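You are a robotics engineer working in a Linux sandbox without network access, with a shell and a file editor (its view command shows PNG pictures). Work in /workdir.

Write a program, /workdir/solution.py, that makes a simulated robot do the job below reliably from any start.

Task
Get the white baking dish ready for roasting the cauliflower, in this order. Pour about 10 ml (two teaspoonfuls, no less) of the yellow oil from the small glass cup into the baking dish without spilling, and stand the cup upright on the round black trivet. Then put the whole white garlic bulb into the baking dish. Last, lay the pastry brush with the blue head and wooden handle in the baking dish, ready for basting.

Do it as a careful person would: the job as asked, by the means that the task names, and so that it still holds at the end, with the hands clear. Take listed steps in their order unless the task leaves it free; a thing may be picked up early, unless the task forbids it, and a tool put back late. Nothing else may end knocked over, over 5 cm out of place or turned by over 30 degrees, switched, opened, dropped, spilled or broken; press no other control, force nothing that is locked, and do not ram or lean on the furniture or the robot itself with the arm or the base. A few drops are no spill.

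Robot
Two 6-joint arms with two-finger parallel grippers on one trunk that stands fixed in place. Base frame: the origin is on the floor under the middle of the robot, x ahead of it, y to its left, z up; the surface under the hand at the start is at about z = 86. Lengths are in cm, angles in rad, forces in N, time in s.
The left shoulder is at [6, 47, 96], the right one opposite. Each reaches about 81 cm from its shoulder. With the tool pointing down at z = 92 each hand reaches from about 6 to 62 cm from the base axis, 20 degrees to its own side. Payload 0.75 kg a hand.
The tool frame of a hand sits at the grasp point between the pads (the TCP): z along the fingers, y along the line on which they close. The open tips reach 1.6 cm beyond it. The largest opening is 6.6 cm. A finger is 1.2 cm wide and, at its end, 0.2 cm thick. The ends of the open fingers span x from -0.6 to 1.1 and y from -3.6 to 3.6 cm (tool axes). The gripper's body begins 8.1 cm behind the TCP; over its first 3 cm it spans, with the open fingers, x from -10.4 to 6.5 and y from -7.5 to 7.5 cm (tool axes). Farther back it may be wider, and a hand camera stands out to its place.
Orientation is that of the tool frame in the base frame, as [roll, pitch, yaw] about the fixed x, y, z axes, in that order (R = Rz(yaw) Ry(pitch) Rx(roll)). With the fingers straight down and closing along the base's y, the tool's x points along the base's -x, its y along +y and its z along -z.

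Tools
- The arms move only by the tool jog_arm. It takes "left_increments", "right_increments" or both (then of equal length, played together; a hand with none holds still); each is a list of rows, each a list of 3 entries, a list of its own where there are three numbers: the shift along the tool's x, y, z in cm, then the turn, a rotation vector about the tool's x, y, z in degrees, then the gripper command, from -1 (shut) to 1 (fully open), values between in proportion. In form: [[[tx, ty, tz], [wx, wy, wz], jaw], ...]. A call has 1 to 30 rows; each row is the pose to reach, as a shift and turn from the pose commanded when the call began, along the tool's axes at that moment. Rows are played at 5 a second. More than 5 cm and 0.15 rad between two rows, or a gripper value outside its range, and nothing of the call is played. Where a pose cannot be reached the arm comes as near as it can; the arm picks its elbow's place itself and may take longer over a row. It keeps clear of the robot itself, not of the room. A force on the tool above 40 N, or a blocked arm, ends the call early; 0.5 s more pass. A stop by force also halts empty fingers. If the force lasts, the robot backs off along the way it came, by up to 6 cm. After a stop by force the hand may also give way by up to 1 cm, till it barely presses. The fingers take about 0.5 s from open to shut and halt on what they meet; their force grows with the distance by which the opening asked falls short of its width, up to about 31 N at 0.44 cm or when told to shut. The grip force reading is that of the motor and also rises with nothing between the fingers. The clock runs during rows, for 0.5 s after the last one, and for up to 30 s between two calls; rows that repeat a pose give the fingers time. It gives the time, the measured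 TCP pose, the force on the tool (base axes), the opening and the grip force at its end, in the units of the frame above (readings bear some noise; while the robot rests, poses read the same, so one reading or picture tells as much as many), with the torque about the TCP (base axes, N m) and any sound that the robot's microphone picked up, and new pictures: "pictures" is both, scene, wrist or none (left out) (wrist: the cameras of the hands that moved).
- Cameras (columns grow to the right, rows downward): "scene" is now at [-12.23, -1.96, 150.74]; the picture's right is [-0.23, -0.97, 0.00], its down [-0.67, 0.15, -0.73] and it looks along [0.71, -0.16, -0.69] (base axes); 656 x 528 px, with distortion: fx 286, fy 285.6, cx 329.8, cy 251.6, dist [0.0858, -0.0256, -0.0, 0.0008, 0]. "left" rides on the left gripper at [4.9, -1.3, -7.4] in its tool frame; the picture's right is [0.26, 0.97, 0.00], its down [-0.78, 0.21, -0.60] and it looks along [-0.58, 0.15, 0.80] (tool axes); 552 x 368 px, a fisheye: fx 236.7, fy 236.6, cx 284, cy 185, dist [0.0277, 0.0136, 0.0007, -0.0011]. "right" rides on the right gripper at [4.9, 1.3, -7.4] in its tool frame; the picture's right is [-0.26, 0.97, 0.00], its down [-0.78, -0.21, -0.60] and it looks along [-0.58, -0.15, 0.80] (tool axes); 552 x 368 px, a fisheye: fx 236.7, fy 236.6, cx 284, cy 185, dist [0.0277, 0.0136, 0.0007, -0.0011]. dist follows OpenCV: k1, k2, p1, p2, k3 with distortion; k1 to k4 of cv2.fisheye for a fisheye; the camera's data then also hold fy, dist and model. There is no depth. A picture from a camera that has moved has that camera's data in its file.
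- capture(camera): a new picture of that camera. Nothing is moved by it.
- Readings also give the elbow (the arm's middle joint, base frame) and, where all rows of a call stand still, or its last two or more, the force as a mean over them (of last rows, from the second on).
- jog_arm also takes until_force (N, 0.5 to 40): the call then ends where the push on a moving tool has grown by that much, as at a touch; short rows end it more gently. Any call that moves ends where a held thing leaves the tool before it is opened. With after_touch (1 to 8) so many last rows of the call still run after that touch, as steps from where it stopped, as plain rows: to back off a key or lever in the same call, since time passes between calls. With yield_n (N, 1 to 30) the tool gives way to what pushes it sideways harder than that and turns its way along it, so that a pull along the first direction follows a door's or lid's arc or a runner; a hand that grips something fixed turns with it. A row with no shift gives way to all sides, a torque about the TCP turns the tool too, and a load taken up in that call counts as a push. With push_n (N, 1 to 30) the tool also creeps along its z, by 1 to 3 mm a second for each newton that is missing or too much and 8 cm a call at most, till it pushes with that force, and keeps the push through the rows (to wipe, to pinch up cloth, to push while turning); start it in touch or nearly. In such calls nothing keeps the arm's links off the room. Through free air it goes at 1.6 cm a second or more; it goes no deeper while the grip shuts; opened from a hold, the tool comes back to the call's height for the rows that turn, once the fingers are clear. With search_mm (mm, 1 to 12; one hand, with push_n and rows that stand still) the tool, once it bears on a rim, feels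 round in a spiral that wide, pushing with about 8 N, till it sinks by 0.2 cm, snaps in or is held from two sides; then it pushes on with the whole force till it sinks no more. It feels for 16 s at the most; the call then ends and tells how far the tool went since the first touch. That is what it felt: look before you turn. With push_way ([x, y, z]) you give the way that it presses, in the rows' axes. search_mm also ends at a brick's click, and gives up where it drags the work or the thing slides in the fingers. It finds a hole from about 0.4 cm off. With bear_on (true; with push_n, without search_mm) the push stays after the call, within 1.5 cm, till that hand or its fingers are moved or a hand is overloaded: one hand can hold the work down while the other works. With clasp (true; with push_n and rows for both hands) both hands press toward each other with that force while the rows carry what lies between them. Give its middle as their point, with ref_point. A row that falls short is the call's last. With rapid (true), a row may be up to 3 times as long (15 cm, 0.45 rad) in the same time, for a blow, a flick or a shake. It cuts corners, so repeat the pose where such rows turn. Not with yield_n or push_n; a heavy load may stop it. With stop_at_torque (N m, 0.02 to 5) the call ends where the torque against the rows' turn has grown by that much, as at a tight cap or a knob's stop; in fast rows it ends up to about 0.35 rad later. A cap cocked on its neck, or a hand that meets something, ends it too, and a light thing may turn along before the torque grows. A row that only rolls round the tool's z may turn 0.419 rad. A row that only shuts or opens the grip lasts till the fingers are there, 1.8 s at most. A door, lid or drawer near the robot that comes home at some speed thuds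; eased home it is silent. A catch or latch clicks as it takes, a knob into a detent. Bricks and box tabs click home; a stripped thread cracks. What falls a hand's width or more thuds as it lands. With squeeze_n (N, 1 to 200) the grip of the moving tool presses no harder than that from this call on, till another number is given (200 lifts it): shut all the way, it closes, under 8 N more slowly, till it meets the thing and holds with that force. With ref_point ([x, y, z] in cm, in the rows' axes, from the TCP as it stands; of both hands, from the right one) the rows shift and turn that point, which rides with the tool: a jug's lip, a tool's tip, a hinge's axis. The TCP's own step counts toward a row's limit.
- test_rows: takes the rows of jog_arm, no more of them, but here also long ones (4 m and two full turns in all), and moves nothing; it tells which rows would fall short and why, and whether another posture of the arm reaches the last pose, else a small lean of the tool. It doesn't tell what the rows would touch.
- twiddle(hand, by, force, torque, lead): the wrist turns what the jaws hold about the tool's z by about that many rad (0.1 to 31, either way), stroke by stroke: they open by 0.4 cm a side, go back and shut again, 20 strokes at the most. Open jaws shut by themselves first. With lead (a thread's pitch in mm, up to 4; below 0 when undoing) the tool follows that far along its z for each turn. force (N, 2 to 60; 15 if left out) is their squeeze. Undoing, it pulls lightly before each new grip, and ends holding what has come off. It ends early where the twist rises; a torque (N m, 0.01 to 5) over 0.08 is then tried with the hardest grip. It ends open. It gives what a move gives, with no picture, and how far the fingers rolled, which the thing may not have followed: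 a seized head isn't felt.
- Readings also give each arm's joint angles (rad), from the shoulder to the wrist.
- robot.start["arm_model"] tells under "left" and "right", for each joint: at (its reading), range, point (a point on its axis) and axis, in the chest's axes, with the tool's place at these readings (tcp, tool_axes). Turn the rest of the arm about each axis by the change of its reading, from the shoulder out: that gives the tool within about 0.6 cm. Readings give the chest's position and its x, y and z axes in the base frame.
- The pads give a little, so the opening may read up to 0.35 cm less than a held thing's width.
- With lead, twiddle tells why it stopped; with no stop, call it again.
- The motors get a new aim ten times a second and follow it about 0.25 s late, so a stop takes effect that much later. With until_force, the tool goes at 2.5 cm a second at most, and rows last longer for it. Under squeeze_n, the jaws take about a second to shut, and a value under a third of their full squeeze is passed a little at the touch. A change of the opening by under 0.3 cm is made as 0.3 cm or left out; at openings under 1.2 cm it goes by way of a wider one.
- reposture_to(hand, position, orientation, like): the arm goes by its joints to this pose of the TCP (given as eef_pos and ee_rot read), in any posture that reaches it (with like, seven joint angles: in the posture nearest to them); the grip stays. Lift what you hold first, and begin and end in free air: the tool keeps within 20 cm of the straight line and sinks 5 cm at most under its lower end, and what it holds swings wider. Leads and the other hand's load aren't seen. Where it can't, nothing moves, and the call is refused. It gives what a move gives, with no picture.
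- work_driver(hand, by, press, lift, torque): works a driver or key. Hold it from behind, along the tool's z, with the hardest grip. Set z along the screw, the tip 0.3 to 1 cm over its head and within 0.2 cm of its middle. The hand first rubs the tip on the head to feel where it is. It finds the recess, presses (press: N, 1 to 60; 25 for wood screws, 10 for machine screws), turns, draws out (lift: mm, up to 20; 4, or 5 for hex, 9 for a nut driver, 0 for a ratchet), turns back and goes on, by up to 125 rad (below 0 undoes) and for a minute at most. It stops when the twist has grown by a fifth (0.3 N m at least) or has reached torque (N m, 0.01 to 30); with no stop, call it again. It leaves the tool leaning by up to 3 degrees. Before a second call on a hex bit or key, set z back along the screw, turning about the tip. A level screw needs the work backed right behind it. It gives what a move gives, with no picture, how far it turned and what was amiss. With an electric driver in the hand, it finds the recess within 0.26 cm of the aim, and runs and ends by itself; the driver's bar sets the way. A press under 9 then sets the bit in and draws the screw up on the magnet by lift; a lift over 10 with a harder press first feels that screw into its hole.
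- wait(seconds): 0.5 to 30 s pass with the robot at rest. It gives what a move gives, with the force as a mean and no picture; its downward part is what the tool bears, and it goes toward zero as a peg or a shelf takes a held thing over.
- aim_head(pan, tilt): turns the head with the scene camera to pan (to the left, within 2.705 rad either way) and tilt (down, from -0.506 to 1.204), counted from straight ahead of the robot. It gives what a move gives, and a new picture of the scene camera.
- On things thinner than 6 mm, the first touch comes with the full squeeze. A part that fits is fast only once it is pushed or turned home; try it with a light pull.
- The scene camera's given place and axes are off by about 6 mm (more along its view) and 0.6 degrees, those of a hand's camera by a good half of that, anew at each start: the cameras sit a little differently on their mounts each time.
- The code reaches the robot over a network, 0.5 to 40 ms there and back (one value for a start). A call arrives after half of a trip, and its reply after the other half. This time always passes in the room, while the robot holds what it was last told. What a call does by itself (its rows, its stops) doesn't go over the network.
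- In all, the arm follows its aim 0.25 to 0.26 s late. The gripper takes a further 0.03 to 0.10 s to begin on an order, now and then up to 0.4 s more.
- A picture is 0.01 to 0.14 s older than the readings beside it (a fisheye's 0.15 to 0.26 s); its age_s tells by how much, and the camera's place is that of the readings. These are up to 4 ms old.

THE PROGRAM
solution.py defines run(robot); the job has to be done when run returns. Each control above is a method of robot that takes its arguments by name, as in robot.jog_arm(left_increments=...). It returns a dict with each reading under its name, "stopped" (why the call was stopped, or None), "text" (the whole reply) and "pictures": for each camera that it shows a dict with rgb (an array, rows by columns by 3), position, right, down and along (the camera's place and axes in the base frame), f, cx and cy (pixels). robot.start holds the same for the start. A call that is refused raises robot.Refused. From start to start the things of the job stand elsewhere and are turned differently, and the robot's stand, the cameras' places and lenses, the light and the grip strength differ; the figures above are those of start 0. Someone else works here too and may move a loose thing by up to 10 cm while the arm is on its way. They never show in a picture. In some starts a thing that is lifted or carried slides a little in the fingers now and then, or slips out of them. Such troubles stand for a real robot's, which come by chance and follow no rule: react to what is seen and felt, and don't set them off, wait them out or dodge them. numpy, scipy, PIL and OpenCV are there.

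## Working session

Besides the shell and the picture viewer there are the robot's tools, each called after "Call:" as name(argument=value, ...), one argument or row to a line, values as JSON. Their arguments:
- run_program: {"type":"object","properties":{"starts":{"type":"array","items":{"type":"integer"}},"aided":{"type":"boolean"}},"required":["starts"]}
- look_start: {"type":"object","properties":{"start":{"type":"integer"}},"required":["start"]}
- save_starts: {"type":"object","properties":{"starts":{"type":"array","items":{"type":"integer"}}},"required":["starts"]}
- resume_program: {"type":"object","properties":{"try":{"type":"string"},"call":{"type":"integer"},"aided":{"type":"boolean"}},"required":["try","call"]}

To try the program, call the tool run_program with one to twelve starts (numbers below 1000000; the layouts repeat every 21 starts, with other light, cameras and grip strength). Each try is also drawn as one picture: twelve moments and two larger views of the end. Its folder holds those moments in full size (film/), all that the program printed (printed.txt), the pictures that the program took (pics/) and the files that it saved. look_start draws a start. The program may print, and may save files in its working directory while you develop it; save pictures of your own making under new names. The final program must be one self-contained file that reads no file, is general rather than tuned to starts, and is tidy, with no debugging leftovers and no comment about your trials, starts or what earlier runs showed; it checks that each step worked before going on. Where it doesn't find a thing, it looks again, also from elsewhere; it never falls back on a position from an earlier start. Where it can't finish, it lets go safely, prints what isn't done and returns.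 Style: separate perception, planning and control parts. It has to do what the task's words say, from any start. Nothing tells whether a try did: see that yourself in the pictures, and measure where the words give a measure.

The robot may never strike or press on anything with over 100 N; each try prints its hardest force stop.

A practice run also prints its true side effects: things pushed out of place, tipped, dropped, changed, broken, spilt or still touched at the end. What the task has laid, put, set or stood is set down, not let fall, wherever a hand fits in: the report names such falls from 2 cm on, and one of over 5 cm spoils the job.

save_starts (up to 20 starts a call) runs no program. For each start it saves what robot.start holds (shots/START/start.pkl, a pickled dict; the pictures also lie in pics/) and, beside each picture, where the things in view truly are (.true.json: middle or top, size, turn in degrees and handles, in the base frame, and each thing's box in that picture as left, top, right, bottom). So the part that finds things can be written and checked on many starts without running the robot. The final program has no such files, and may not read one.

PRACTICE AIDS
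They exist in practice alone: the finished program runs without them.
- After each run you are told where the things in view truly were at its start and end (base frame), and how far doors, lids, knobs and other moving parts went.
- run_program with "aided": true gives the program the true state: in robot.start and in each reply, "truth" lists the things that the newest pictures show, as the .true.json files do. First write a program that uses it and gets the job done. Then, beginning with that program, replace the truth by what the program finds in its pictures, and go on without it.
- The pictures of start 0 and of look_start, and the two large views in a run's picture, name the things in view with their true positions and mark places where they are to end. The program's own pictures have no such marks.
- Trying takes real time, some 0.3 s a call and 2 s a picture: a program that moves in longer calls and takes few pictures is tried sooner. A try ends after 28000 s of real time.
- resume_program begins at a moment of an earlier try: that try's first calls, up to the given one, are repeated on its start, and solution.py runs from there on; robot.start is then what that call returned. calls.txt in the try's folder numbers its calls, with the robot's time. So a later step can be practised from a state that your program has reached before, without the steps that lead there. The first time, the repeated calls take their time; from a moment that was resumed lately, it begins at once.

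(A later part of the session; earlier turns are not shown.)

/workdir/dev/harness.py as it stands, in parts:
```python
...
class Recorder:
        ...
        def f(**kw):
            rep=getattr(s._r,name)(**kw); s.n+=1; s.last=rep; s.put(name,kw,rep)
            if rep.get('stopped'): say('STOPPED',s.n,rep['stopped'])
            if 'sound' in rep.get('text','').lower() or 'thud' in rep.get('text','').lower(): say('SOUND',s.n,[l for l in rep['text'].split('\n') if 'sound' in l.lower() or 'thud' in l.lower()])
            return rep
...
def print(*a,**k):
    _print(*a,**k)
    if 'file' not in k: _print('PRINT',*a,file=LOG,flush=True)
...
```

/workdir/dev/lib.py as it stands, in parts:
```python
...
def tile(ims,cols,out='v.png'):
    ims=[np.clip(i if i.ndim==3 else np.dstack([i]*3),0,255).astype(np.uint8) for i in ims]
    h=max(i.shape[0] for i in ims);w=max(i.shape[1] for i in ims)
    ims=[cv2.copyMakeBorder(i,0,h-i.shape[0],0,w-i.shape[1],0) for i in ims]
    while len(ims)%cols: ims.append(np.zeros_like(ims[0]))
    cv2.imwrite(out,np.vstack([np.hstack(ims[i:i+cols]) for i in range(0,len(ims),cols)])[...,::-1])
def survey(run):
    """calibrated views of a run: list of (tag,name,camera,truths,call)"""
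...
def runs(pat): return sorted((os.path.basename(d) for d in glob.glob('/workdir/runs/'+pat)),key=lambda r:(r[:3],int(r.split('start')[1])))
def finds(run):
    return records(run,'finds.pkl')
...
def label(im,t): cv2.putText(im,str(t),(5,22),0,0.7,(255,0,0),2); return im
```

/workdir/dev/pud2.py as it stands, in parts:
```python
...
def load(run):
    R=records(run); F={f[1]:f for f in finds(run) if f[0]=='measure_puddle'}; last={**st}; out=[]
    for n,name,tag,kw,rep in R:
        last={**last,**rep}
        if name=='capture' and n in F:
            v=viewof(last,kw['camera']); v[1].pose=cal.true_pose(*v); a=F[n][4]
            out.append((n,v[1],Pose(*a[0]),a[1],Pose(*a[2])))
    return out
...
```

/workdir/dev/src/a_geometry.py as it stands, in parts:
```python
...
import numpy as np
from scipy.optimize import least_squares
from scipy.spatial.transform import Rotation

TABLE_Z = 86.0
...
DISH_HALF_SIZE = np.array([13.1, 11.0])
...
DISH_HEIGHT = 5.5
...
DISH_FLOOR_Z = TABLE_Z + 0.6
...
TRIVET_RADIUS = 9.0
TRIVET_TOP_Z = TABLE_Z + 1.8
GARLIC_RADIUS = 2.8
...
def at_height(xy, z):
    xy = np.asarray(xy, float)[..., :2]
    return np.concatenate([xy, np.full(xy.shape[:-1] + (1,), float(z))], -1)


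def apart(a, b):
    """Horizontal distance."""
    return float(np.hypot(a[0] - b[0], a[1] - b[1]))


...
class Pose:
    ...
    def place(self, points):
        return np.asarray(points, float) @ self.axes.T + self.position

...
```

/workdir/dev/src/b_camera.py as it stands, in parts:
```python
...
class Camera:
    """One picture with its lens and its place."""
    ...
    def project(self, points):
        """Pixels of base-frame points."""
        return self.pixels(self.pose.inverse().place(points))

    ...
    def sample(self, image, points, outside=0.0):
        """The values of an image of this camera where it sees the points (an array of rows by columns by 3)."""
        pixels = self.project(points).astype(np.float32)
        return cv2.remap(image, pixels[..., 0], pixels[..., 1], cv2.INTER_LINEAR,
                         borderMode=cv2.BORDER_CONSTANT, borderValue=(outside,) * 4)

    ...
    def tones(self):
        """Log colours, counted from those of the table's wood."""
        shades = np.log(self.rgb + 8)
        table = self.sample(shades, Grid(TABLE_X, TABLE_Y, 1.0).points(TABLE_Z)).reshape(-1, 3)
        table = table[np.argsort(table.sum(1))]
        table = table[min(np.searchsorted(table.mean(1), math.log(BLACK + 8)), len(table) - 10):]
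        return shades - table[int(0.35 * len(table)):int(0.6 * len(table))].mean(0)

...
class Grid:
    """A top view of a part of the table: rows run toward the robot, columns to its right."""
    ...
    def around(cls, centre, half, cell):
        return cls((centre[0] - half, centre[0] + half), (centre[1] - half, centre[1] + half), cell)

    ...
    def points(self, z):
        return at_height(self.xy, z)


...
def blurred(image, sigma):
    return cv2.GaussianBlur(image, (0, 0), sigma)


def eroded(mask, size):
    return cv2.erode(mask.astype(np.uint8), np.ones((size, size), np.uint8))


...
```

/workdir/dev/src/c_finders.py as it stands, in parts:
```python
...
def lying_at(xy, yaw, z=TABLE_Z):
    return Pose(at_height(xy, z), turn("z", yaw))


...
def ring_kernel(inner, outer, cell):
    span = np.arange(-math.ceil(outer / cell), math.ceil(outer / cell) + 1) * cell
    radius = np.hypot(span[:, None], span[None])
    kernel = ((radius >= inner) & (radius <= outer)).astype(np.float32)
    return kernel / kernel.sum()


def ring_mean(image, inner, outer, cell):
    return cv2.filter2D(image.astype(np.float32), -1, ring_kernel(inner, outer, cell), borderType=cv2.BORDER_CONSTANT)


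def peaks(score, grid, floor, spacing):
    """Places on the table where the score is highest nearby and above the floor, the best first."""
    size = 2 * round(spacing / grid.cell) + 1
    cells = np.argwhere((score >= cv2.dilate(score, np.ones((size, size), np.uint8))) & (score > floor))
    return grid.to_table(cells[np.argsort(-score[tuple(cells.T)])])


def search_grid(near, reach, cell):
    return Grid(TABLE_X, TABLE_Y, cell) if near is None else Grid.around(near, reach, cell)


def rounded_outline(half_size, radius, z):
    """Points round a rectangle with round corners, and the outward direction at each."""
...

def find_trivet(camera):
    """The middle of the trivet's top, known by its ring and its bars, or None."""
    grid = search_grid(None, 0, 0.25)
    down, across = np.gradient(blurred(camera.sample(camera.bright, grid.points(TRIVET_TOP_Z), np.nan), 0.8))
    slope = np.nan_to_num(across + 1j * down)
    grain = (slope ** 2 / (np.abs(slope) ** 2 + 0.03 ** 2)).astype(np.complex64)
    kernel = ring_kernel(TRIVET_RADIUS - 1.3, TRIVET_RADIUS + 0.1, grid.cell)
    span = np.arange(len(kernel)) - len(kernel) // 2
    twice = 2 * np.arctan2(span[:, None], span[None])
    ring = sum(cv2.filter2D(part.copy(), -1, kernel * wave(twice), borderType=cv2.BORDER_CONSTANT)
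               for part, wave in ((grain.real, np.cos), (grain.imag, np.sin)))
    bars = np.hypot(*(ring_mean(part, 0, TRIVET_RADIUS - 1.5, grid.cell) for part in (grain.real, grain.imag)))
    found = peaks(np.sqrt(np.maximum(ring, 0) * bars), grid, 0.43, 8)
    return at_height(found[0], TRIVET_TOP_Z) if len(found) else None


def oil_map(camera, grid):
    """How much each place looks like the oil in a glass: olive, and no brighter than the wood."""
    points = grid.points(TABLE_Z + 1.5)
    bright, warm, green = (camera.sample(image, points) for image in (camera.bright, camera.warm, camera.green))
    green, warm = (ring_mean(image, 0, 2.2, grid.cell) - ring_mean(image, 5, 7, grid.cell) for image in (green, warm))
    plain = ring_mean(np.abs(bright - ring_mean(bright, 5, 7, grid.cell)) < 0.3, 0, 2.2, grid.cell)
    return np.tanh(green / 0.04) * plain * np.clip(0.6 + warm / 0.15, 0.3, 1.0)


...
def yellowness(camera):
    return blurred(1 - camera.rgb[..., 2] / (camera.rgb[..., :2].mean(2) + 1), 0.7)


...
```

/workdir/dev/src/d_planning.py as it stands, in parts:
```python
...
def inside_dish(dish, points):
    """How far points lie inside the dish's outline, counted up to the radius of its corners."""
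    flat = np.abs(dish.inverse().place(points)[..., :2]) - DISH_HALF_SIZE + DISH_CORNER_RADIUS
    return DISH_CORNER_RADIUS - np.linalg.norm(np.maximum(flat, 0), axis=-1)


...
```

View /workdir/dev/v.png

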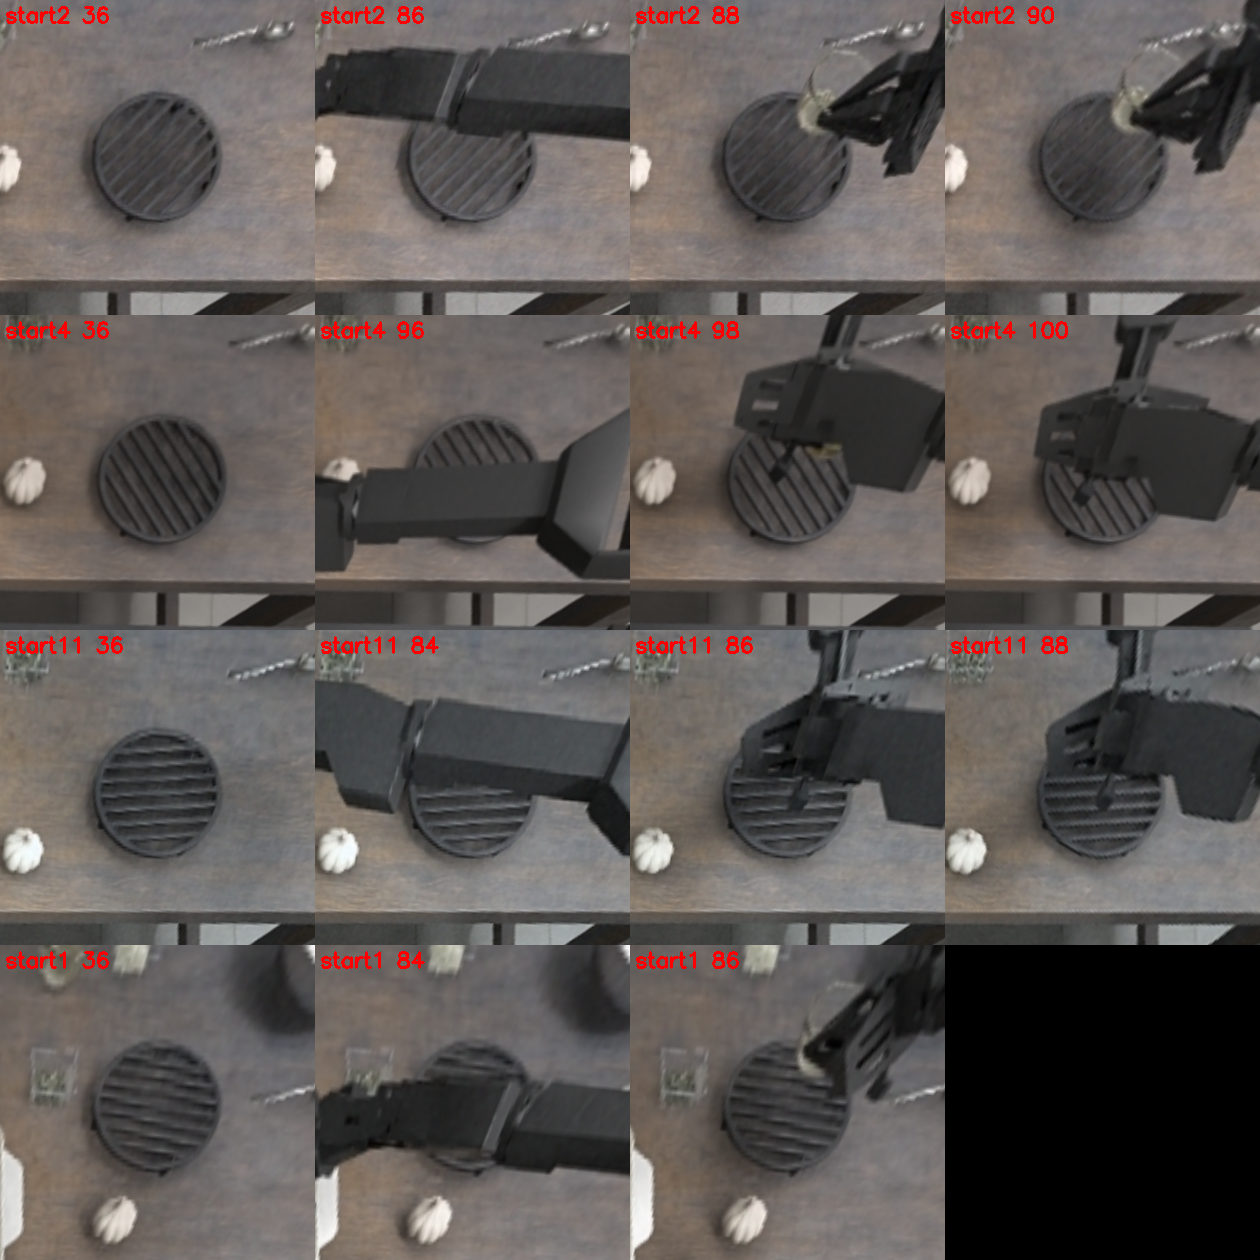

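```bash
cd /workdir/dev; cat > tv3.py <<'E'
from lib import *
def fitmap(camera, grid):
    down, across = np.gradient(blurred(camera.sample(camera.bright, grid.points(TRIVET_TOP_Z), np.nan), 0.8))
    slope = np.nan_to_num(across + 1j * down)
    way = (slope / (np.abs(slope) + 1e-6)).astype(np.complex64); sure=(np.abs(slope)**2/(np.abs(slope)**2+0.03**2)).astype(np.float32)
    kernel = ring_kernel(TRIVET_RADIUS - 0.2, TRIVET_RADIUS + 0.45, grid.cell)
    span = np.arange(len(kernel)) - len(kernel) // 2
    ang = np.arctan2(span[:, None], span[None])
    H=[]
    for k in (1,2,3,4):
        z=sure*way**k
        H.append(sum(cv2.filter2D(part.astype(np.float32), -1, kernel * wave(k*ang), borderType=cv2.BORDER_CONSTANT) for part, wave in ((z.real, np.cos), (z.imag, np.sin))))
    z=sure*way**2
    bars = np.hypot(*(ring_mean(part, 0, TRIVET_RADIUS - 1.5, grid.cell) for part in (z.real, z.imag)))
    return np.mean(H,0),bars
for r in runs('02[6-9]_*'):
    S=survey(r); P=[f[1] for f in finds(r) if f[0]=='find_trivet']; out=[]
    for tag,name,c,T,n in S:
        if name=='scene' and (n in P[:3] or tag=='stand_cup'):
            g=search_grid(None,0,0.25); m,b=fitmap(c,g); d=np.hypot(*(g.xy-T['trivet']['centre'][:2]).transpose(2,0,1))
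            i=np.unravel_index((m*(d<2)).argmax(),m.shape); j=np.unravel_index((m*(d>12)).argmax(),m.shape)
            out.append(f'{n}: {m[i]:.2f}(b{b[i]:.2f} e{d[i]:.1f})/{m[(d>2.5)&(d<12)].max():.2f}/{m[j]:.2f}(b{b[j]:.2f})')
    print(r,'  '.join(out[:4]))
E
python tv3.py
```

```text
026_start0 36: 0.76(b0.64 e0.9)/0.48/0.30(b0.14)  85: 0.73(b0.67 e0.9)/0.51/0.29(b0.14)  89: 0.59(b0.59 e0.9)/0.46/0.29(b0.16)
026_start3 36: 0.70(b0.63 e0.8)/0.41/0.32(b0.13)  87: 0.45(b0.41 e0.7)/0.15/0.32(b0.12)  91: 0.56(b0.59 e0.8)/0.36/0.23(b0.12)
026_start9 36: 0.72(b0.64 e0.8)/0.35/0.29(b0.10)  85: 0.44(b0.35 e1.3)/0.29/0.31(b0.10)  89: 0.64(b0.61 e1.0)/0.41/0.29(b0.11)
026_start14 36: 0.63(b0.73 e1.1)/0.42/0.28(b0.17)  109: 0.47(b0.20 e0.6)/0.27/0.28(b0.16)  113: 0.49(b0.62 e1.1)/0.36/0.24(b0.14)
026_start15 36: 0.76(b0.64 e0.8)/0.40/0.29(b0.16)  80: 0.72(b0.65 e1.0)/0.39/0.30(b0.16)  84: 0.58(b0.58 e0.8)/0.39/0.24(b0.14)
026_start18 36: 0.60(b0.73 e1.2)/0.48/0.29(b0.15)  91: 0.33(b0.59 e1.2)/0.23/0.27(b0.16)  95: 0.49(b0.63 e1.2)/0.38/0.24(b0.14)
027_start1 36: 0.64(b0.62 e0.9)/0.37/0.28(b0.13)  84: 0.35(b0.09 e0.9)/0.16/0.28(b0.11)  86: 0.53(b0.56 e0.9)/0.29/0.23(b0.18)
027_start2 36: 0.75(b0.36 e0.3)/0.35/0.29(b0.16)  86: 0.48(b0.31 e0.6)/0.28/0.29(b0.16)  88: 0.59(b0.23 e0.4)/0.37/0.27(b0.16)  90: 0.59(b0.19 e0.0)/0.32/0.27(b0.14)
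027_start4 36: 0.76(b0.70 e1.3)/0.41/0.31(b0.15)  96: 0.41(b0.17 e1.3)/0.22/0.30(b0.11)  98: 0.45(b0.50 e1.8)/0.38/0.25(b0.02)  100: 0.36(b0.32 e1.9)/0.30/0.23(b0.18)
027_start5 36: 0.67(b0.62 e1.0)/0.41/0.27(b0.09)  84: 0.39(b0.46 e1.4)/0.32/0.23(b0.14)  86: 0.55(b0.55 e1.3)/0.38/0.28(b0.12)
027_start6 36: 0.77(b0.66 e1.0)/0.42/0.26(b0.11)  82: 0.72(b0.66 e1.0)/0.41/0.27(b0.16)  84: 0.65(b0.64 e1.0)/0.43/0.27(b0.10)
027_start7 36: 0.74(b0.67 e0.8)/0.41/0.31(b0.14)  86: 0.51(b0.35 e1.0)/0.33/0.33(b0.14)  88: 0.60(b0.58 e1.0)/0.37/0.29(b0.17)
027_start8 36: 0.70(b0.64 e0.5)/0.33/0.27(b0.08)  88: 0.34(b0.18 e0.5)/0.20/0.25(b0.10)  90: 0.57(b0.61 e0.7)/0.36/0.26(b0.10)
027_start10 36: 0.74(b0.60 e0.7)/0.36/0.29(b0.10)  88: 0.39(b0.39 e1.7)/0.25/0.30(b0.15)  90: 0.62(b0.55 e0.7)/0.38/0.27(b0.22)
027_start11 36: 0.71(b0.70 e0.9)/0.38/0.28(b0.14)  84: 0.36(b0.45 e1.9)/0.31/0.29(b0.13)  86: 0.48(b0.47 e1.2)/0.30/0.24(b0.24)  88: 0.45(b0.48 e1.3)/0.32/0.24(b0.26)
027_start12 36: 0.73(b0.56 e0.8)/0.33/0.30(b0.12)  84: 0.69(b0.59 e1.0)/0.29/0.31(b0.12)  86: 0.57(b0.50 e1.0)/0.30/0.23(b0.22)
027_start13 36: 0.72(b0.59 e1.1)/0.49/0.31(b0.16)  88: 0.51(b0.63 e1.4)/0.44/0.30(b0.17)  90: 0.61(b0.50 e1.6)/0.49/0.29(b0.17)
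027_start16 36: 0.72(b0.66 e0.9)/0.25/0.28(b0.15)  84: 0.72(b0.66 e0.9)/0.25/0.27(b0.15)  136: 0.57(b0.62 e0.7)/0.23/0.28(b0.15)  138: 0.45(b0.44 e1.0)/0.21/0.27(b0.15)
```

```bash
cd /workdir/dev; cat > tv3.py <<'E'
from lib import *
def fitmap(camera, grid,z0,r0,r1,w):
    down, across = np.gradient(blurred(camera.sample(camera.bright, grid.points(z0), np.nan), 0.8))
    slope = np.nan_to_num(across + 1j * down)
    way = (slope / (np.abs(slope) + 1e-6)).astype(np.complex64); sure=(np.abs(slope)**2/(np.abs(slope)**2+0.03**2)).astype(np.float32)
    kernel = ring_kernel(r0,r1, grid.cell)
    span = np.arange(len(kernel)) - len(kernel) // 2
    ang = np.arctan2(span[:, None], span[None])
    H=[]
    for k in (1,2,3,4):
        z=sure*way**k
        H.append(sum(cv2.filter2D(part.astype(np.float32), -1, kernel * wave(k*ang), borderType=cv2.BORDER_CONSTANT) for part, wave in ((z.real, np.cos), (z.imag, np.sin))))
    z=sure*way**2
    bars = np.hypot(*(ring_mean(part, 0, TRIVET_RADIUS - 1.5, grid.cell) for part in (z.real, z.imag)))
    return (1-w)*np.mean(H,0)+w*bars
V=[]
for r in runs('02[6-9]_*'):
    S=survey(r); P=[f[1] for f in finds(r) if f[0]=='find_trivet']
    for tag,name,c,T,n in S:
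        if name=='scene' and n in P: V.append((r,n,c,T,n==P[0]))
g=search_grid(None,0,0.25)
for z0,r0,r1,w in ((87.8,8.8,9.45,0.3),(86.9,8.8,9.45,0.3),(86.9,9.0,9.6,0.3),(86.5,9.0,9.6,0.3),(86.5,8.7,9.8,0.3),(86.5,9.1,9.5,0.3),(86.5,9.0,9.6,0.15)):
    o=[]
    for r,n,c,T,first in V:
        m=fitmap(c,g,z0,r0,r1,w); e=g.xy-T['trivet']['centre'][:2]; d=np.hypot(*e.transpose(2,0,1))
        i=np.unravel_index((m*(d<2.5)).argmax(),m.shape)
        o.append([first,m[i],*e[i],m[(d>2.5)&(d<12)].max(),m[d>12].max()])
    o=np.array(o); f=o[:,0]>0
    print(z0,r0,r1,w,'free min %.2f'%o[f,1].min(),'err',o[f,2:4].mean(0),o[f,2:4].std(0),'| held',np.sort(o[~f,1])[:5],'err',o[~f,2:4].mean(0),np.abs(o[~f,2:4]).max(0),'margin',np.sort(o[~f,1]-o[~f,4])[:4],'clutter',o[:,5].max().round(2))
E
python tv3.py
```

```text
87.8 8.8 9.45 0.3 free min 0.63 err [-0.32  0.54] [0.57 0.33] | held [0.35 0.35 0.38 0.39 0.4 ] err [-0.51  0.46] [2.  1.4] margin [0.03 0.04 0.05 0.06] clutter 0.27
86.9 8.8 9.45 0.3 free min 0.60 err [ 0.32 -0.03] [0.54 0.34] | held [0.36 0.36 0.38 0.39 0.4 ] err [ 0.11 -0.04] [1.5 0.8] margin [0.11 0.11 0.11 0.12] clutter 0.29
86.9 9.0 9.6 0.3 free min 0.63 err [ 0.43 -0.08] [0.59 0.33] | held [0.35 0.35 0.38 0.39 0.4 ] err [ 0.26 -0.14] [1.25 0.65] margin [0.11 0.12 0.13 0.14] clutter 0.27
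86.5 9.0 9.6 0.3 free min 0.63 err [ 0.74 -0.33] [0.6  0.33] | held [0.36 0.36 0.38 0.4  0.4 ] err [ 0.54 -0.33] [1.7 1. ] margin [0.13 0.14 0.14 0.14] clutter 0.27
86.5 8.7 9.8 0.3 free min 0.54 err [ 0.79 -0.28] [0.61 0.32] | held [0.34 0.35 0.36 0.38 0.38] err [ 0.44 -0.19] [1.5 0.9] margin [0.11 0.12 0.12 0.12] clutter 0.27
86.5 9.1 9.5 0.3 free min 0.65 err [ 0.77 -0.36] [0.59 0.35] | held [0.36 0.36 0.39 0.4  0.41] err [ 0.58 -0.42] [1.7  0.95] margin [0.13 0.14 0.14 0.15] clutter 0.28
86.5 9.0 9.6 0.15 free min 0.62 err [ 0.74 -0.33] [0.6  0.33] | held [0.36 0.37 0.4  0.42 0.42] err [ 0.55 -0.34] [1.7 1. ] margin [0.15 0.15 0.16 0.17] clutter 0.29
```

```bash
cd /workdir/dev; python - <<'E'
import re
p='src/c_finders.py'; s=open(p).read()
a=s.index('def find_trivet'); b=s.index('def oil_map')
s=s[:a]+'''def find_trivet(camera):
    """The middle of the trivet's top, known by its dark round edge and its bars, or None."""
    grid = search_grid(None, 0, 0.25)
    down, across = np.gradient(blurred(camera.sample(camera.bright, grid.points(TABLE_Z + 0.9), np.nan), 0.8))
    slope = np.nan_to_num(across + 1j * down)
    way, clarity = np.exp(1j * np.angle(slope)), np.abs(slope) ** 2 / (np.abs(slope) ** 2 + 0.03 ** 2)
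    ring = ring_kernel(TRIVET_RADIUS, TRIVET_RADIUS + 0.6, grid.cell)
    span = np.arange(len(ring)) - len(ring) // 2
    outward = -np.exp(-1j * np.arctan2(span[:, None], span[None]))
    edge = np.mean([fftconvolve(clarity * way ** k, ring * outward ** k, "same").real for k in (1, 2, 3, 4)], 0)
    bars = np.abs(fftconvolve(clarity * way ** 2, ring_kernel(0, TRIVET_RADIUS - 1.5, grid.cell), "same"))
    found = peaks(0.7 * edge + 0.3 * bars, grid, 0.36, 8)
    return at_height(found[0], TRIVET_TOP_Z) if len(found) else None


'''+s[b:]
open(p,'w').write(s)
p='src/a_geometry.py'; s=open(p).read()
s=s.replace('from scipy.optimize import least_squares\n','from scipy.optimize import least_squares\nfrom scipy.signal import fftconvolve\n')
open(p,'w').write(s)
E
cat > tv4.py <<'E'
from lib import *
o=[]
for r in runs('02[6-9]_*'):
    S=survey(r); P=[f[1] for f in finds(r) if f[0]=='find_trivet']
    for tag,name,c,T,n in S:
        if name=='scene' and n in P:
            t=find_trivet(c); o.append('-' if t is None else '%.1f'%apart(t,T['trivet']['centre']))
print(' '.join(o))
# uncalibrated start pictures
o=[]
for s in range(40):
    st=pickle.load(open(f'/workdir/shots/{s}/start.pkl','rb')); c=Camera(st['pictures']['scene'])
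    T={t['name']:t for f in glob.glob(f'/workdir/shots/{s}/pics/*.true.json') for t in json.load(open(f))['things']}
    t=find_trivet(c); o.append('-' if t is None else '%.1f'%apart(t,T['trivet']['centre']))
print(' '.join(o))
E
python tv4.py; cat v1.py; python - <<'E'
import json,glob
for f in glob.glob('/workdir/shots/0/pics/*scene*.true.json'):
    for t in json.load(open(f))['things']: print(t['name'],t['centre'],t['size'])
E
```

```text
0.0 0.3 0.6 0.3 0.8 0.6 1.5 1.3 0.1 0.1 1.0 1.0 0.4 0.4 0.7 0.5 0.9 0.5 0.9 0.5 0.9 0.6 0.9 0.5 0.9 0.5 0.9 0.9 0.5 0.5 0.9 0.5 0.9 0.5 0.9 0.5 0.8 1.3 - - 1.0 0.8 0.8 0.3 0.4 0.4 0.4 1.0 0.7 1.2 1.2 0.4 0.4 0.3 0.5 0.4 0.5 0.3 0.5 0.4 0.5 1.2 1.2 0.4 0.7 1.3 1.3 1.1
0.9 1.2 1.4 1.0 0.1 1.3 0.7 0.5 1.3 0.8 0.9 1.9 1.5 1.6 0.9 1.8 1.7 0.9 0.8 0.7 0.5 0.8 1.2 0.5 1.2 0.6 2.5 0.3 1.3 1.0 1.5 0.5 1.3 0.2 0.8 0.7 1.4 0.7 1.6 1.3
from lib import *
ims=[]
for r in sys.argv[2:]:
    S=survey(r)
    sel=[s for s in S if s[0]==sys.argv[1]+'/lay_in_dish'][-3:]
    for tag,name,c,T,n in sel: ims.append(label(c.rgb.clip(0,255).astype(np.uint8),f'{r[9:]} {name} {n}'))
tile(ims,3)
glass oil cup [78.0, -29.3, 88.2] [8.0, 8.0, 4.4]
baking dish [35.4, -1.8, 88.7] [31.0, 22.0, 5.5]
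trivet [35.0, -48.8, 86.9] [18.0, 18.0, 1.8]
garlic bulb [34.1, -29.1, 88.6] [5.6, 5.6, 5.1]
pastry brush [46.0, 23.8, 86.6] [20.6, 3.6, 1.1]Traceback (most recent call last):
  File "<stdin>", line 3, in <module>
KeyError: 'size'
```

```bash
cd /workdir/dev; cat > g1.py <<'E'
from lib import *
ims=[]
for r in runs('02[6-9]_*'):
    S=survey(r); V=[v for v in S if v[0]=='put_garlic/lay_in_dish' and v[1]=='right']
    if len(V)>=3:
        tag,name,c,T,n=V[-1]
        ims.append(label(cv2.resize(c.rgb,None,fx=.6,fy=.6,interpolation=cv2.INTER_AREA),r[4:]))
tile(ims,4)
E
python g1.py
```

```text
(no output)
```

View /workdir/dev/v.png

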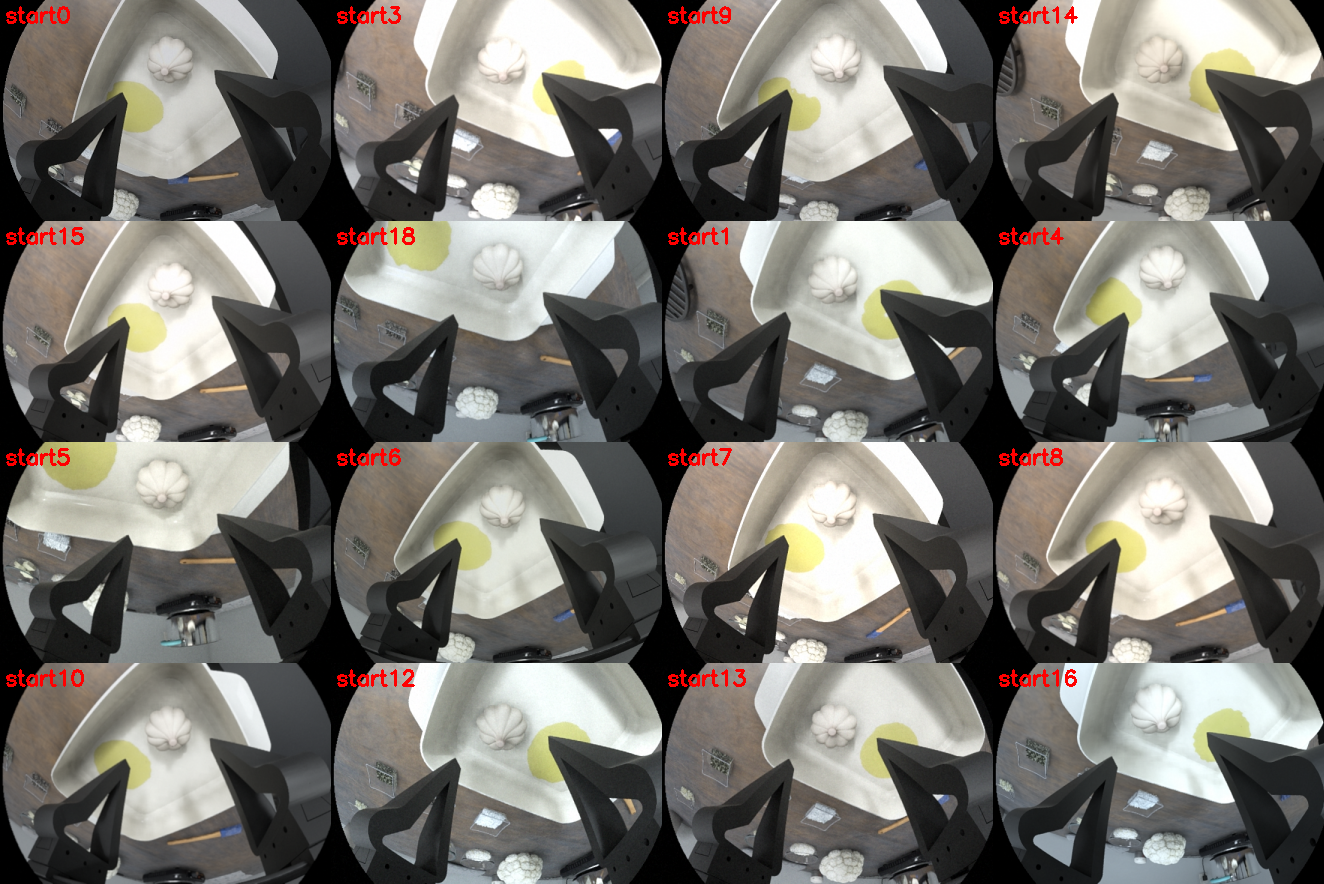

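```bash
cd /workdir/dev; python - <<'E'
import json,glob
for f in glob.glob('/workdir/shots/0/pics/*scene*.true.json'):
    for t in json.load(open(f))['things']: print(t['name'],t.get('centre'),t.get('size'))
E
cat > g2.py <<'E'
from lib import *
def gmap(camera,dish):
    grid=Grid.around(dish.position,14,0.15); points=grid.points(DISH_FLOOR_Z+3)
    red=np.log(camera.rgb[...,0]+8)
    crease=np.tanh(np.maximum(blurred(red,3)-blurred(red,1),0)/0.02)
    plain=(yellowness(camera)<0.2)&(camera.bright>0.2)
    plain=eroded(plain,9).astype(np.float32)
    pink=(camera.tones[...,0]-camera.tones[...,1])
    inside=inside_dish(dish,points)>3
    P=camera.sample(plain,points); k=camera.sample(pink,points); base=np.median(k[inside&(P>0.9)]) if (inside&(P>0.9)).any() else 0
    a=ring_mean(camera.sample(crease*plain,points),0,2.2,grid.cell)*inside
    b=ring_mean(np.tanh((k-base)/0.03)*P,0,2.2,grid.cell)*inside
    return grid,a,b
for r in runs('02[6-9]_*'):
    S=survey(r); out=[]
    for tag,name,c,T,n in S:
        if (tag.startswith('put_garlic/lay_in_dish') and name=='right') or (tag.startswith('lay_brush/lay_in') and name=='left') or tag=='pour_oil/look_at_held_cup':
            d=T['baking dish']; dish=lying_at(d['centre'],d['yaw']); g,a,b=gmap(c,dish); m=np.sqrt(a*np.maximum(b,0))
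            G=T['garlic bulb']['centre']; dd=np.hypot(*(g.xy-G[:2]).transpose(2,0,1))
            i=np.unravel_index((m*(dd<2.5)).argmax(),m.shape); j=np.unravel_index((m*(dd>5.5)).argmax(),m.shape)
            out.append(f'{tag[:5]}'+(f' {a[i]:.2f},{b[i]:.2f}' if (dd<2.5).any() and m[i]>0 else ' -')+f'/{a[j]:.2f},{b[j]:.2f}')
    print(r[4:],' | '.join(out[-8:]))
E
python g2.py
```

```text
glass oil cup [78.0, -29.3, 88.2] [8.0, 8.0, 4.4]
baking dish [35.4, -1.8, 88.7] [31.0, 22.0, 5.5]
trivet [35.0, -48.8, 86.9] [18.0, 18.0, 1.8]
garlic bulb [34.1, -29.1, 88.6] [5.6, 5.6, 5.1]
pastry brush [46.0, 23.8, 86.6] [20.6, 3.6, 1.1]
hot plate dial [59.4, 50.5, 89.2] None
seasoning dish [58.2, -26.8, 87.2] [6.0, 6.0, 2.5]
pepper dish [58.8, -14.8, 87.2] [6.0, 6.0, 2.5]
start0 pour_ -/-0.00,0.00 | put_g -/-0.00,0.00 | put_g -/-0.00,0.00 | put_g -/-0.00,0.00 | lay_b -/-0.00,0.00 | lay_b -/-0.00,0.00 | lay_b -/-0.00,0.00
start3 pour_ -/-0.00,0.00 | put_g -/-0.00,0.00 | put_g -/-0.00,0.00 | put_g -/-0.00,0.00 | lay_b -/0.00,0.00 | lay_b -/-0.00,0.00 | lay_b -/-0.00,0.00
start9 pour_ -/-0.00,0.00 | put_g -/-0.00,0.00 | put_g -/-0.00,0.00 | put_g -/-0.00,0.00 | lay_b -/-0.00,0.00 | lay_b -/-0.00,0.00 | lay_b -/-0.00,0.00
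start14 pour_ -/-0.00,0.00 | put_g -/-0.00,0.00 | put_g -/-0.00,0.00 | put_g -/-0.00,0.00 | lay_b -/-0.00,0.00 | lay_b -/-0.00,0.01 | lay_b -/-0.00,0.00
start15 pour_ -/-0.00,0.01 | put_g -/-0.00,0.00 | put_g -/-0.00,0.00 | put_g -/-0.00,0.00 | lay_b -/-0.00,0.00 | lay_b -/-0.00,0.00 | lay_b -/-0.00,0.00
start18 pour_ -/-0.00,0.00 | put_g -/-0.00,0.00 | put_g -/-0.00,0.00 | put_g -/-0.00,0.00 | lay_b -/-0.00,0.00 | lay_b -/-0.00,0.01 | lay_b -/-0.00,0.01
start1 pour_ -/-0.00,0.00 | pour_ -/-0.00,0.00 | put_g -/-0.00,0.00 | put_g -/-0.00,0.00 | put_g -/-0.00,0.00 | lay_b -/-0.00,0.00 | lay_b -/-0.00,0.00 | lay_b -/-0.00,0.00
start2 pour_ -/-0.00,0.00 | pour_ -/-0.00,0.00
start4 pour_ -/-0.00,0.00 | pour_ -/-0.00,0.00 | put_g -/-0.00,0.00 | put_g -/-0.00,0.00 | put_g -/-0.00,0.00 | lay_b -/-0.00,0.00 | lay_b -/-0.00,0.02 | lay_b -/-0.00,0.00
start5 pour_ -/-0.00,0.00 | pour_ -/-0.00,0.00 | put_g -/-0.00,0.00 | put_g -/-0.00,0.00 | put_g -/-0.00,0.00 | lay_b -/-0.00,0.00 | lay_b -/-0.00,0.00 | lay_b -/-0.00,0.00
start6 pour_ -/-0.00,0.00 | pour_ -/-0.00,0.00 | put_g -/-0.00,0.00 | put_g -/-0.00,0.00 | put_g -/-0.00,0.00 | lay_b -/-0.00,0.00 | lay_b -/-0.00,0.00 | lay_b -/-0.00,0.00
start7 pour_ -/-0.00,0.00 | pour_ -/-0.00,0.00 | put_g -/-0.00,0.05 | put_g -/-0.00,0.00 | put_g -/-0.00,0.00 | lay_b -/0.00,0.00 | lay_b -/-0.00,0.00 | lay_b -/-0.00,0.00
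start8 pour_ -/-0.00,0.00 | pour_ -/-0.00,0.00 | put_g -/-0.00,0.00 | put_g -/-0.00,0.00 | put_g -/-0.00,0.01 | lay_b -/-0.00,0.00 | lay_b -/-0.00,0.00 | lay_b -/-0.00,0.00
start10 pour_ -/-0.00,0.00 | pour_ -/-0.00,0.01 | put_g -/-0.00,0.00 | put_g -/-0.00,0.00 | put_g -/-0.00,0.00 | lay_b -/-0.00,0.00 | lay_b -/-0.00,0.00 | lay_b -/-0.00,0.00
start11 pour_ -/-0.00,0.01 | pour_ -/-0.00,0.00
start12 pour_ -/-0.00,0.00 | put_g -/-0.00,0.00 | put_g -/-0.00,0.00 | put_g -/-0.00,0.00 | lay_b -/-0.00,0.00 | lay_b -/0.00,0.00 | lay_b -/-0.00,0.00 | lay_b -/-0.00,0.00
start13 pour_ -/-0.00,0.00 | pour_ -/-0.00,0.00 | put_g -/-0.00,0.00 | put_g -/-0.00,0.00 | put_g -/-0.00,0.00 | lay_b -/-0.00,0.00 | lay_b -/-0.00,0.00 | lay_b -/-0.00,0.00
start16 pour_ -/-0.00,0.00 | pour_ -/-0.00,0.00 | put_g -/-0.00,0.02 | put_g -/-0.00,0.00 | put_g -/-0.00,0.00 | lay_b -/-0.00,0.00 | lay_b -/-0.00,0.00 | lay_b -/-0.00,0.00/workdir/dev/g2.py:18: RuntimeWarning: invalid value encountered in sqrt
  d=T['baking dish']; dish=lying_at(d['centre'],d['yaw']); g,a,b=gmap(c,dish); m=np.sqrt(a*np.maximum(b,0))
```

```bash
cd /workdir/dev; sed -i 's/m=np.sqrt(a\*np.maximum(b,0))/m=np.sqrt(np.maximum(a,0)*np.maximum(b,0))/' g2.py; python g2.py | cut -c1-220
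```

```text
start0 pour_ -/0.23,0.31 | put_g -/0.30,0.14 | put_g 0.09,0.04/0.13,0.43 | put_g 0.24,0.26/0.18,0.17 | lay_b 0.00,0.00/0.05,0.20 | lay_b 0.07,0.04/0.03,0.13 | lay_b 0.08,0.11/0.19,0.35
start3 pour_ -/0.15,0.18 | put_g -/0.00,0.00 | put_g 0.19,0.59/0.19,0.57 | put_g 0.24,0.62/0.27,0.73 | lay_b -/0.00,0.00 | lay_b 0.00,0.00/0.13,0.22 | lay_b 0.01,0.02/0.15,0.17
start9 pour_ -/0.14,0.23 | put_g -/0.19,0.10 | put_g 0.13,0.20/0.26,0.55 | put_g 0.25,0.30/0.21,0.16 | lay_b 0.00,0.00/0.06,0.05 | lay_b 0.02,0.01/0.09,0.27 | lay_b 0.02,0.02/0.17,0.12
start14 pour_ -/0.14,0.11 | put_g -/0.00,0.00 | put_g 0.14,0.48/0.21,0.26 | put_g 0.23,0.55/0.23,0.34 | lay_b 0.00,0.00/0.22,0.18 | lay_b 0.04,0.17/0.11,0.17 | lay_b 0.06,0.20/0.13,0.28
start15 pour_ -/0.24,0.32 | put_g -/0.26,0.07 | put_g -/0.27,0.34 | put_g 0.22,0.21/0.15,0.18 | lay_b 0.48,0.15/0.28,0.16 | lay_b 0.00,0.00/0.08,0.08 | lay_b 0.01,0.01/0.06,0.10
start18 pour_ -/0.16,0.16 | put_g -/0.01,0.04 | put_g 0.21,0.57/0.17,0.53 | put_g 0.28,0.46/0.25,0.29 | lay_b 0.00,0.00/0.00,0.00 | lay_b 0.16,0.36/0.14,0.05 | lay_b 0.19,0.47/0.16,0.08
start1 pour_ -/0.18,0.27 | pour_ -/0.13,0.16 | put_g -/0.01,0.12 | put_g 0.12,0.18/0.14,0.37 | put_g 0.25,0.47/0.27,0.34 | lay_b 0.00,0.00/0.14,0.09 | lay_b 0.14,0.02/0.24,0.13 | lay_b 0.03,0.12/0.12,0.19
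start2 pour_ -/0.19,0.24 | pour_ -/0.21,0.35
start4 pour_ -/0.20,0.13 | pour_ -/0.23,0.10 | put_g -/0.00,0.00 | put_g 0.09,0.08/0.30,0.49 | put_g 0.25,0.32/0.20,0.17 | lay_b 0.00,0.00/0.40,0.10 | lay_b 0.01,0.06/0.08,0.32 | lay_b 0.01,0.08/0.09,0.52
start5 pour_ -/0.11,0.21 | pour_ -/0.19,0.11 | put_g -/0.03,0.01 | put_g 0.15,0.41/0.14,0.41 | put_g 0.32,0.43/0.20,0.11 | lay_b 0.00,0.00/0.42,0.24 | lay_b 0.19,0.56/0.14,0.13 | lay_b 0.18,0.35/0.04,0.05
start6 pour_ -/0.11,0.08 | pour_ -/0.14,0.19 | put_g -/0.26,0.14 | put_g 0.10,0.16/0.28,0.50 | put_g 0.26,0.30/0.16,0.17 | lay_b 0.00,0.00/0.08,0.02 | lay_b 0.10,0.12/0.16,0.50 | lay_b 0.11,0.17/0.19,0.50
start7 pour_ -/0.27,0.34 | pour_ -/0.30,0.81 | put_g -/0.12,0.40 | put_g -/0.18,0.40 | put_g 0.16,0.57/0.18,0.82 | lay_b -/0.00,0.00 | lay_b 0.08,0.18/0.04,0.23 | lay_b 0.07,0.23/0.04,0.34
start8 pour_ -/0.14,0.19 | pour_ -/0.15,0.22 | put_g -/0.21,0.11 | put_g -/0.29,0.41 | put_g 0.24,0.26/0.21,0.27 | lay_b 0.00,0.00/0.09,0.04 | lay_b 0.16,0.32/0.13,0.28 | lay_b 0.16,0.31/0.08,0.27
start10 pour_ -/0.22,0.26 | pour_ -/0.19,0.15 | put_g -/0.28,0.14 | put_g 0.13,0.18/0.31,0.54 | put_g 0.27,0.44/0.21,0.17 | lay_b 0.00,0.00/0.29,0.06 | lay_b 0.22,0.38/0.18,0.33 | lay_b 0.21,0.36/0.20,0.40
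start11 pour_ -/0.23,0.12 | pour_ -/0.18,0.20
start12 pour_ -/0.07,0.48 | put_g -/0.07,0.03 | put_g 0.14,0.47/0.14,0.40 | put_g 0.18,0.43/0.21,0.22 | lay_b 0.23,0.44/0.10,0.18 | lay_b -/0.00,0.00 | lay_b 0.03,0.01/0.18,0.11 | lay_b 0.01,0.01/0.20,0.26
start13 pour_ -/0.12,0.11 | pour_ -/0.15,0.10 | put_g -/0.19,0.10 | put_g 0.18,0.46/0.13,0.45 | put_g 0.20,0.34/0.22,0.25 | lay_b 0.00,0.00/0.11,0.02 | lay_b 0.00,0.00/0.01,0.02 | lay_b 0.03,0.01/0.16,0.17
start16 pour_ -/0.15,0.20 | pour_ -/0.15,0.20 | put_g -/0.07,0.34 | put_g 0.13,0.38/0.25,0.29 | put_g 0.22,0.52/0.27,0.23 | lay_b 0.00,0.00/0.36,0.29 | lay_b 0.00,0.00/0.16,0.19 | lay_b 0.01,0.01/0.18,0.20
```

```bash
cd /workdir/dev; cat > g3.py <<'E'
from lib import *
ims=[]
for r in ('026_start0','026_start3','026_start18','027_start7','027_start16'):
    S=survey(r)
    a=[v for v in S if v[0]=='put_garlic/lay_in_dish' and v[1]=='right'][-1]
    b=[v for v in S if v[0].startswith('lay_brush/locate') and v[1]=='scene'][0]
    for tag,name,c,T,n in (a,b):
        d=T['baking dish']; dish=lying_at(d['centre'],d['yaw']); g=Grid.around(dish.position,15,0.12); P=g.points(DISH_FLOOR_Z+3)
        im=c.sample(c.rgb,P); ims.append(im)
        pink=blurred(c.tones[...,0]-c.tones[...,1],1); k=c.sample(pink,P); ims.append(128+(k-np.median(k[inside_dish(dish,P)>3]))*1500)
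    red=np.log(a[2].rgb[...,0]+8); ims.append(a[2].sample(np.tanh(np.maximum(blurred(red,3)-blurred(red,1),0)/0.02),P)*255)
tile(ims,5)
E
python g3.py
```

```text
(no output)
```

View /workdir/dev/v.png

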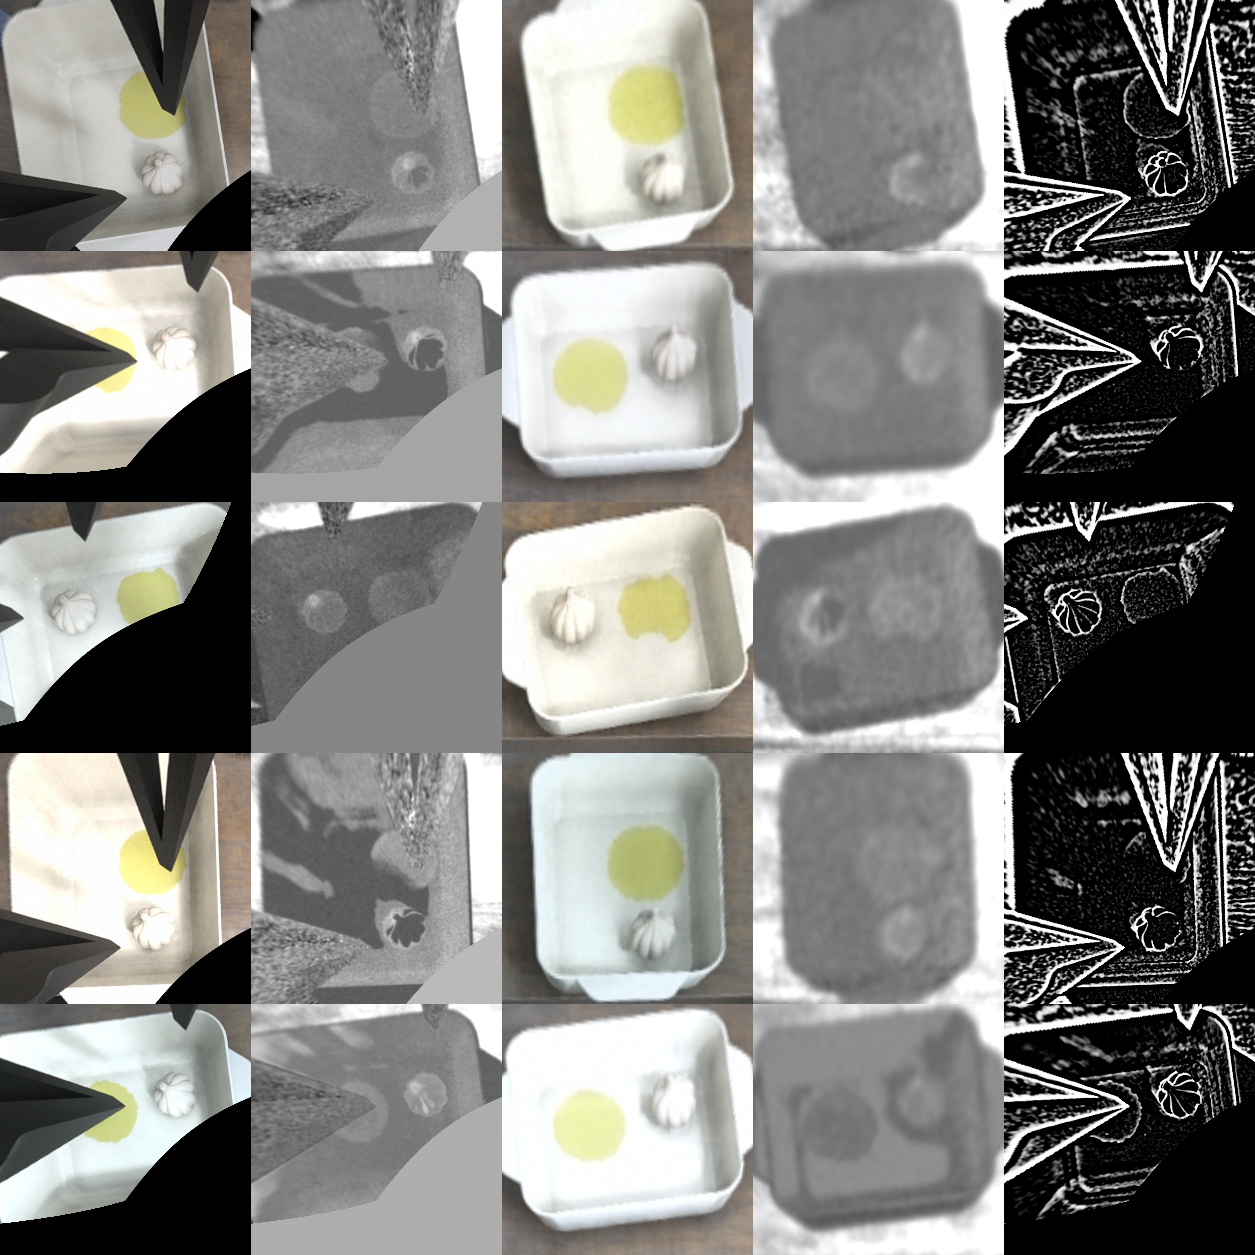

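```bash
cd /workdir/dev; cat > g2.py <<'E'
from lib import *
def gmap(camera,dish,soft):
    grid=Grid.around(dish.position,14,0.2); points=grid.points(DISH_FLOOR_Z+2.5)
    opening=np.zeros(camera.rgb.shape[:2],np.uint8)
    cv2.fillConvexPoly(opening,camera.project(dish.place(rounded_outline(DISH_HALF_SIZE-1.2,3,DISH_HEIGHT)[0])).astype(np.int32),1)
    plain=eroded((yellowness(camera)<0.2)&~camera.black,5)*opening
    down,across=np.gradient(blurred(camera.sample(np.log(camera.rgb[...,0]+8),points),0.8))
    slope=(across+1j*down)*(camera.sample(plain,points)>0)
    grain=slope**2/(np.abs(slope)**2+soft**2)
    disc=ring_kernel(0,GARLIC_RADIUS,grid.cell)
    m=fftconvolve(np.abs(grain),disc,'same')-np.abs(fftconvolve(grain,disc,'same'))
    return grid,m
V=[]
for r in runs('02[6-9]_*'):
    for tag,name,c,T,n in survey(r):
        if name=='scene' and (tag.startswith('lay_brush/locate') or tag.startswith('put_garlic/locate')): V.append((r,n,c,T))
for soft in (0.01,0.015,0.02,0.03):
    pos=[];neg=[]
    for r,n,c,T in V:
        d=T['baking dish']; dish=lying_at(d['centre'],d['yaw']); g,m=gmap(c,dish,soft); G=np.array(T['garlic bulb']['centre'])
        i=np.unravel_index(m.argmax(),m.shape)
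        if inside_dish(dish,G)>1: pos.append((m.max(),apart(g.xy[i],G)))
        else: neg.append(m.max())
    pos=np.array(pos); print(soft,np.sort(pos[:,0])[[0,1,2,-1]],pos[:,1].max().round(1),'neg',np.sort(neg)[-4:],len(pos),len(neg))
E
python g2.py
```

```text
0.01 [0.58 0.59 0.65 0.86] 3.7 neg [0.4  0.4  0.43 0.52] 20 22
0.015 [0.52 0.52 0.55 0.77] 3.7 neg [0.26 0.31 0.32 0.37] 20 22
0.02 [0.47 0.47 0.47 0.69] 3.9 neg [0.2  0.24 0.27 0.29] 20 22
0.03 [0.34 0.34 0.35 0.55] 3.0 neg [0.13 0.15 0.18 0.21] 20 22
```

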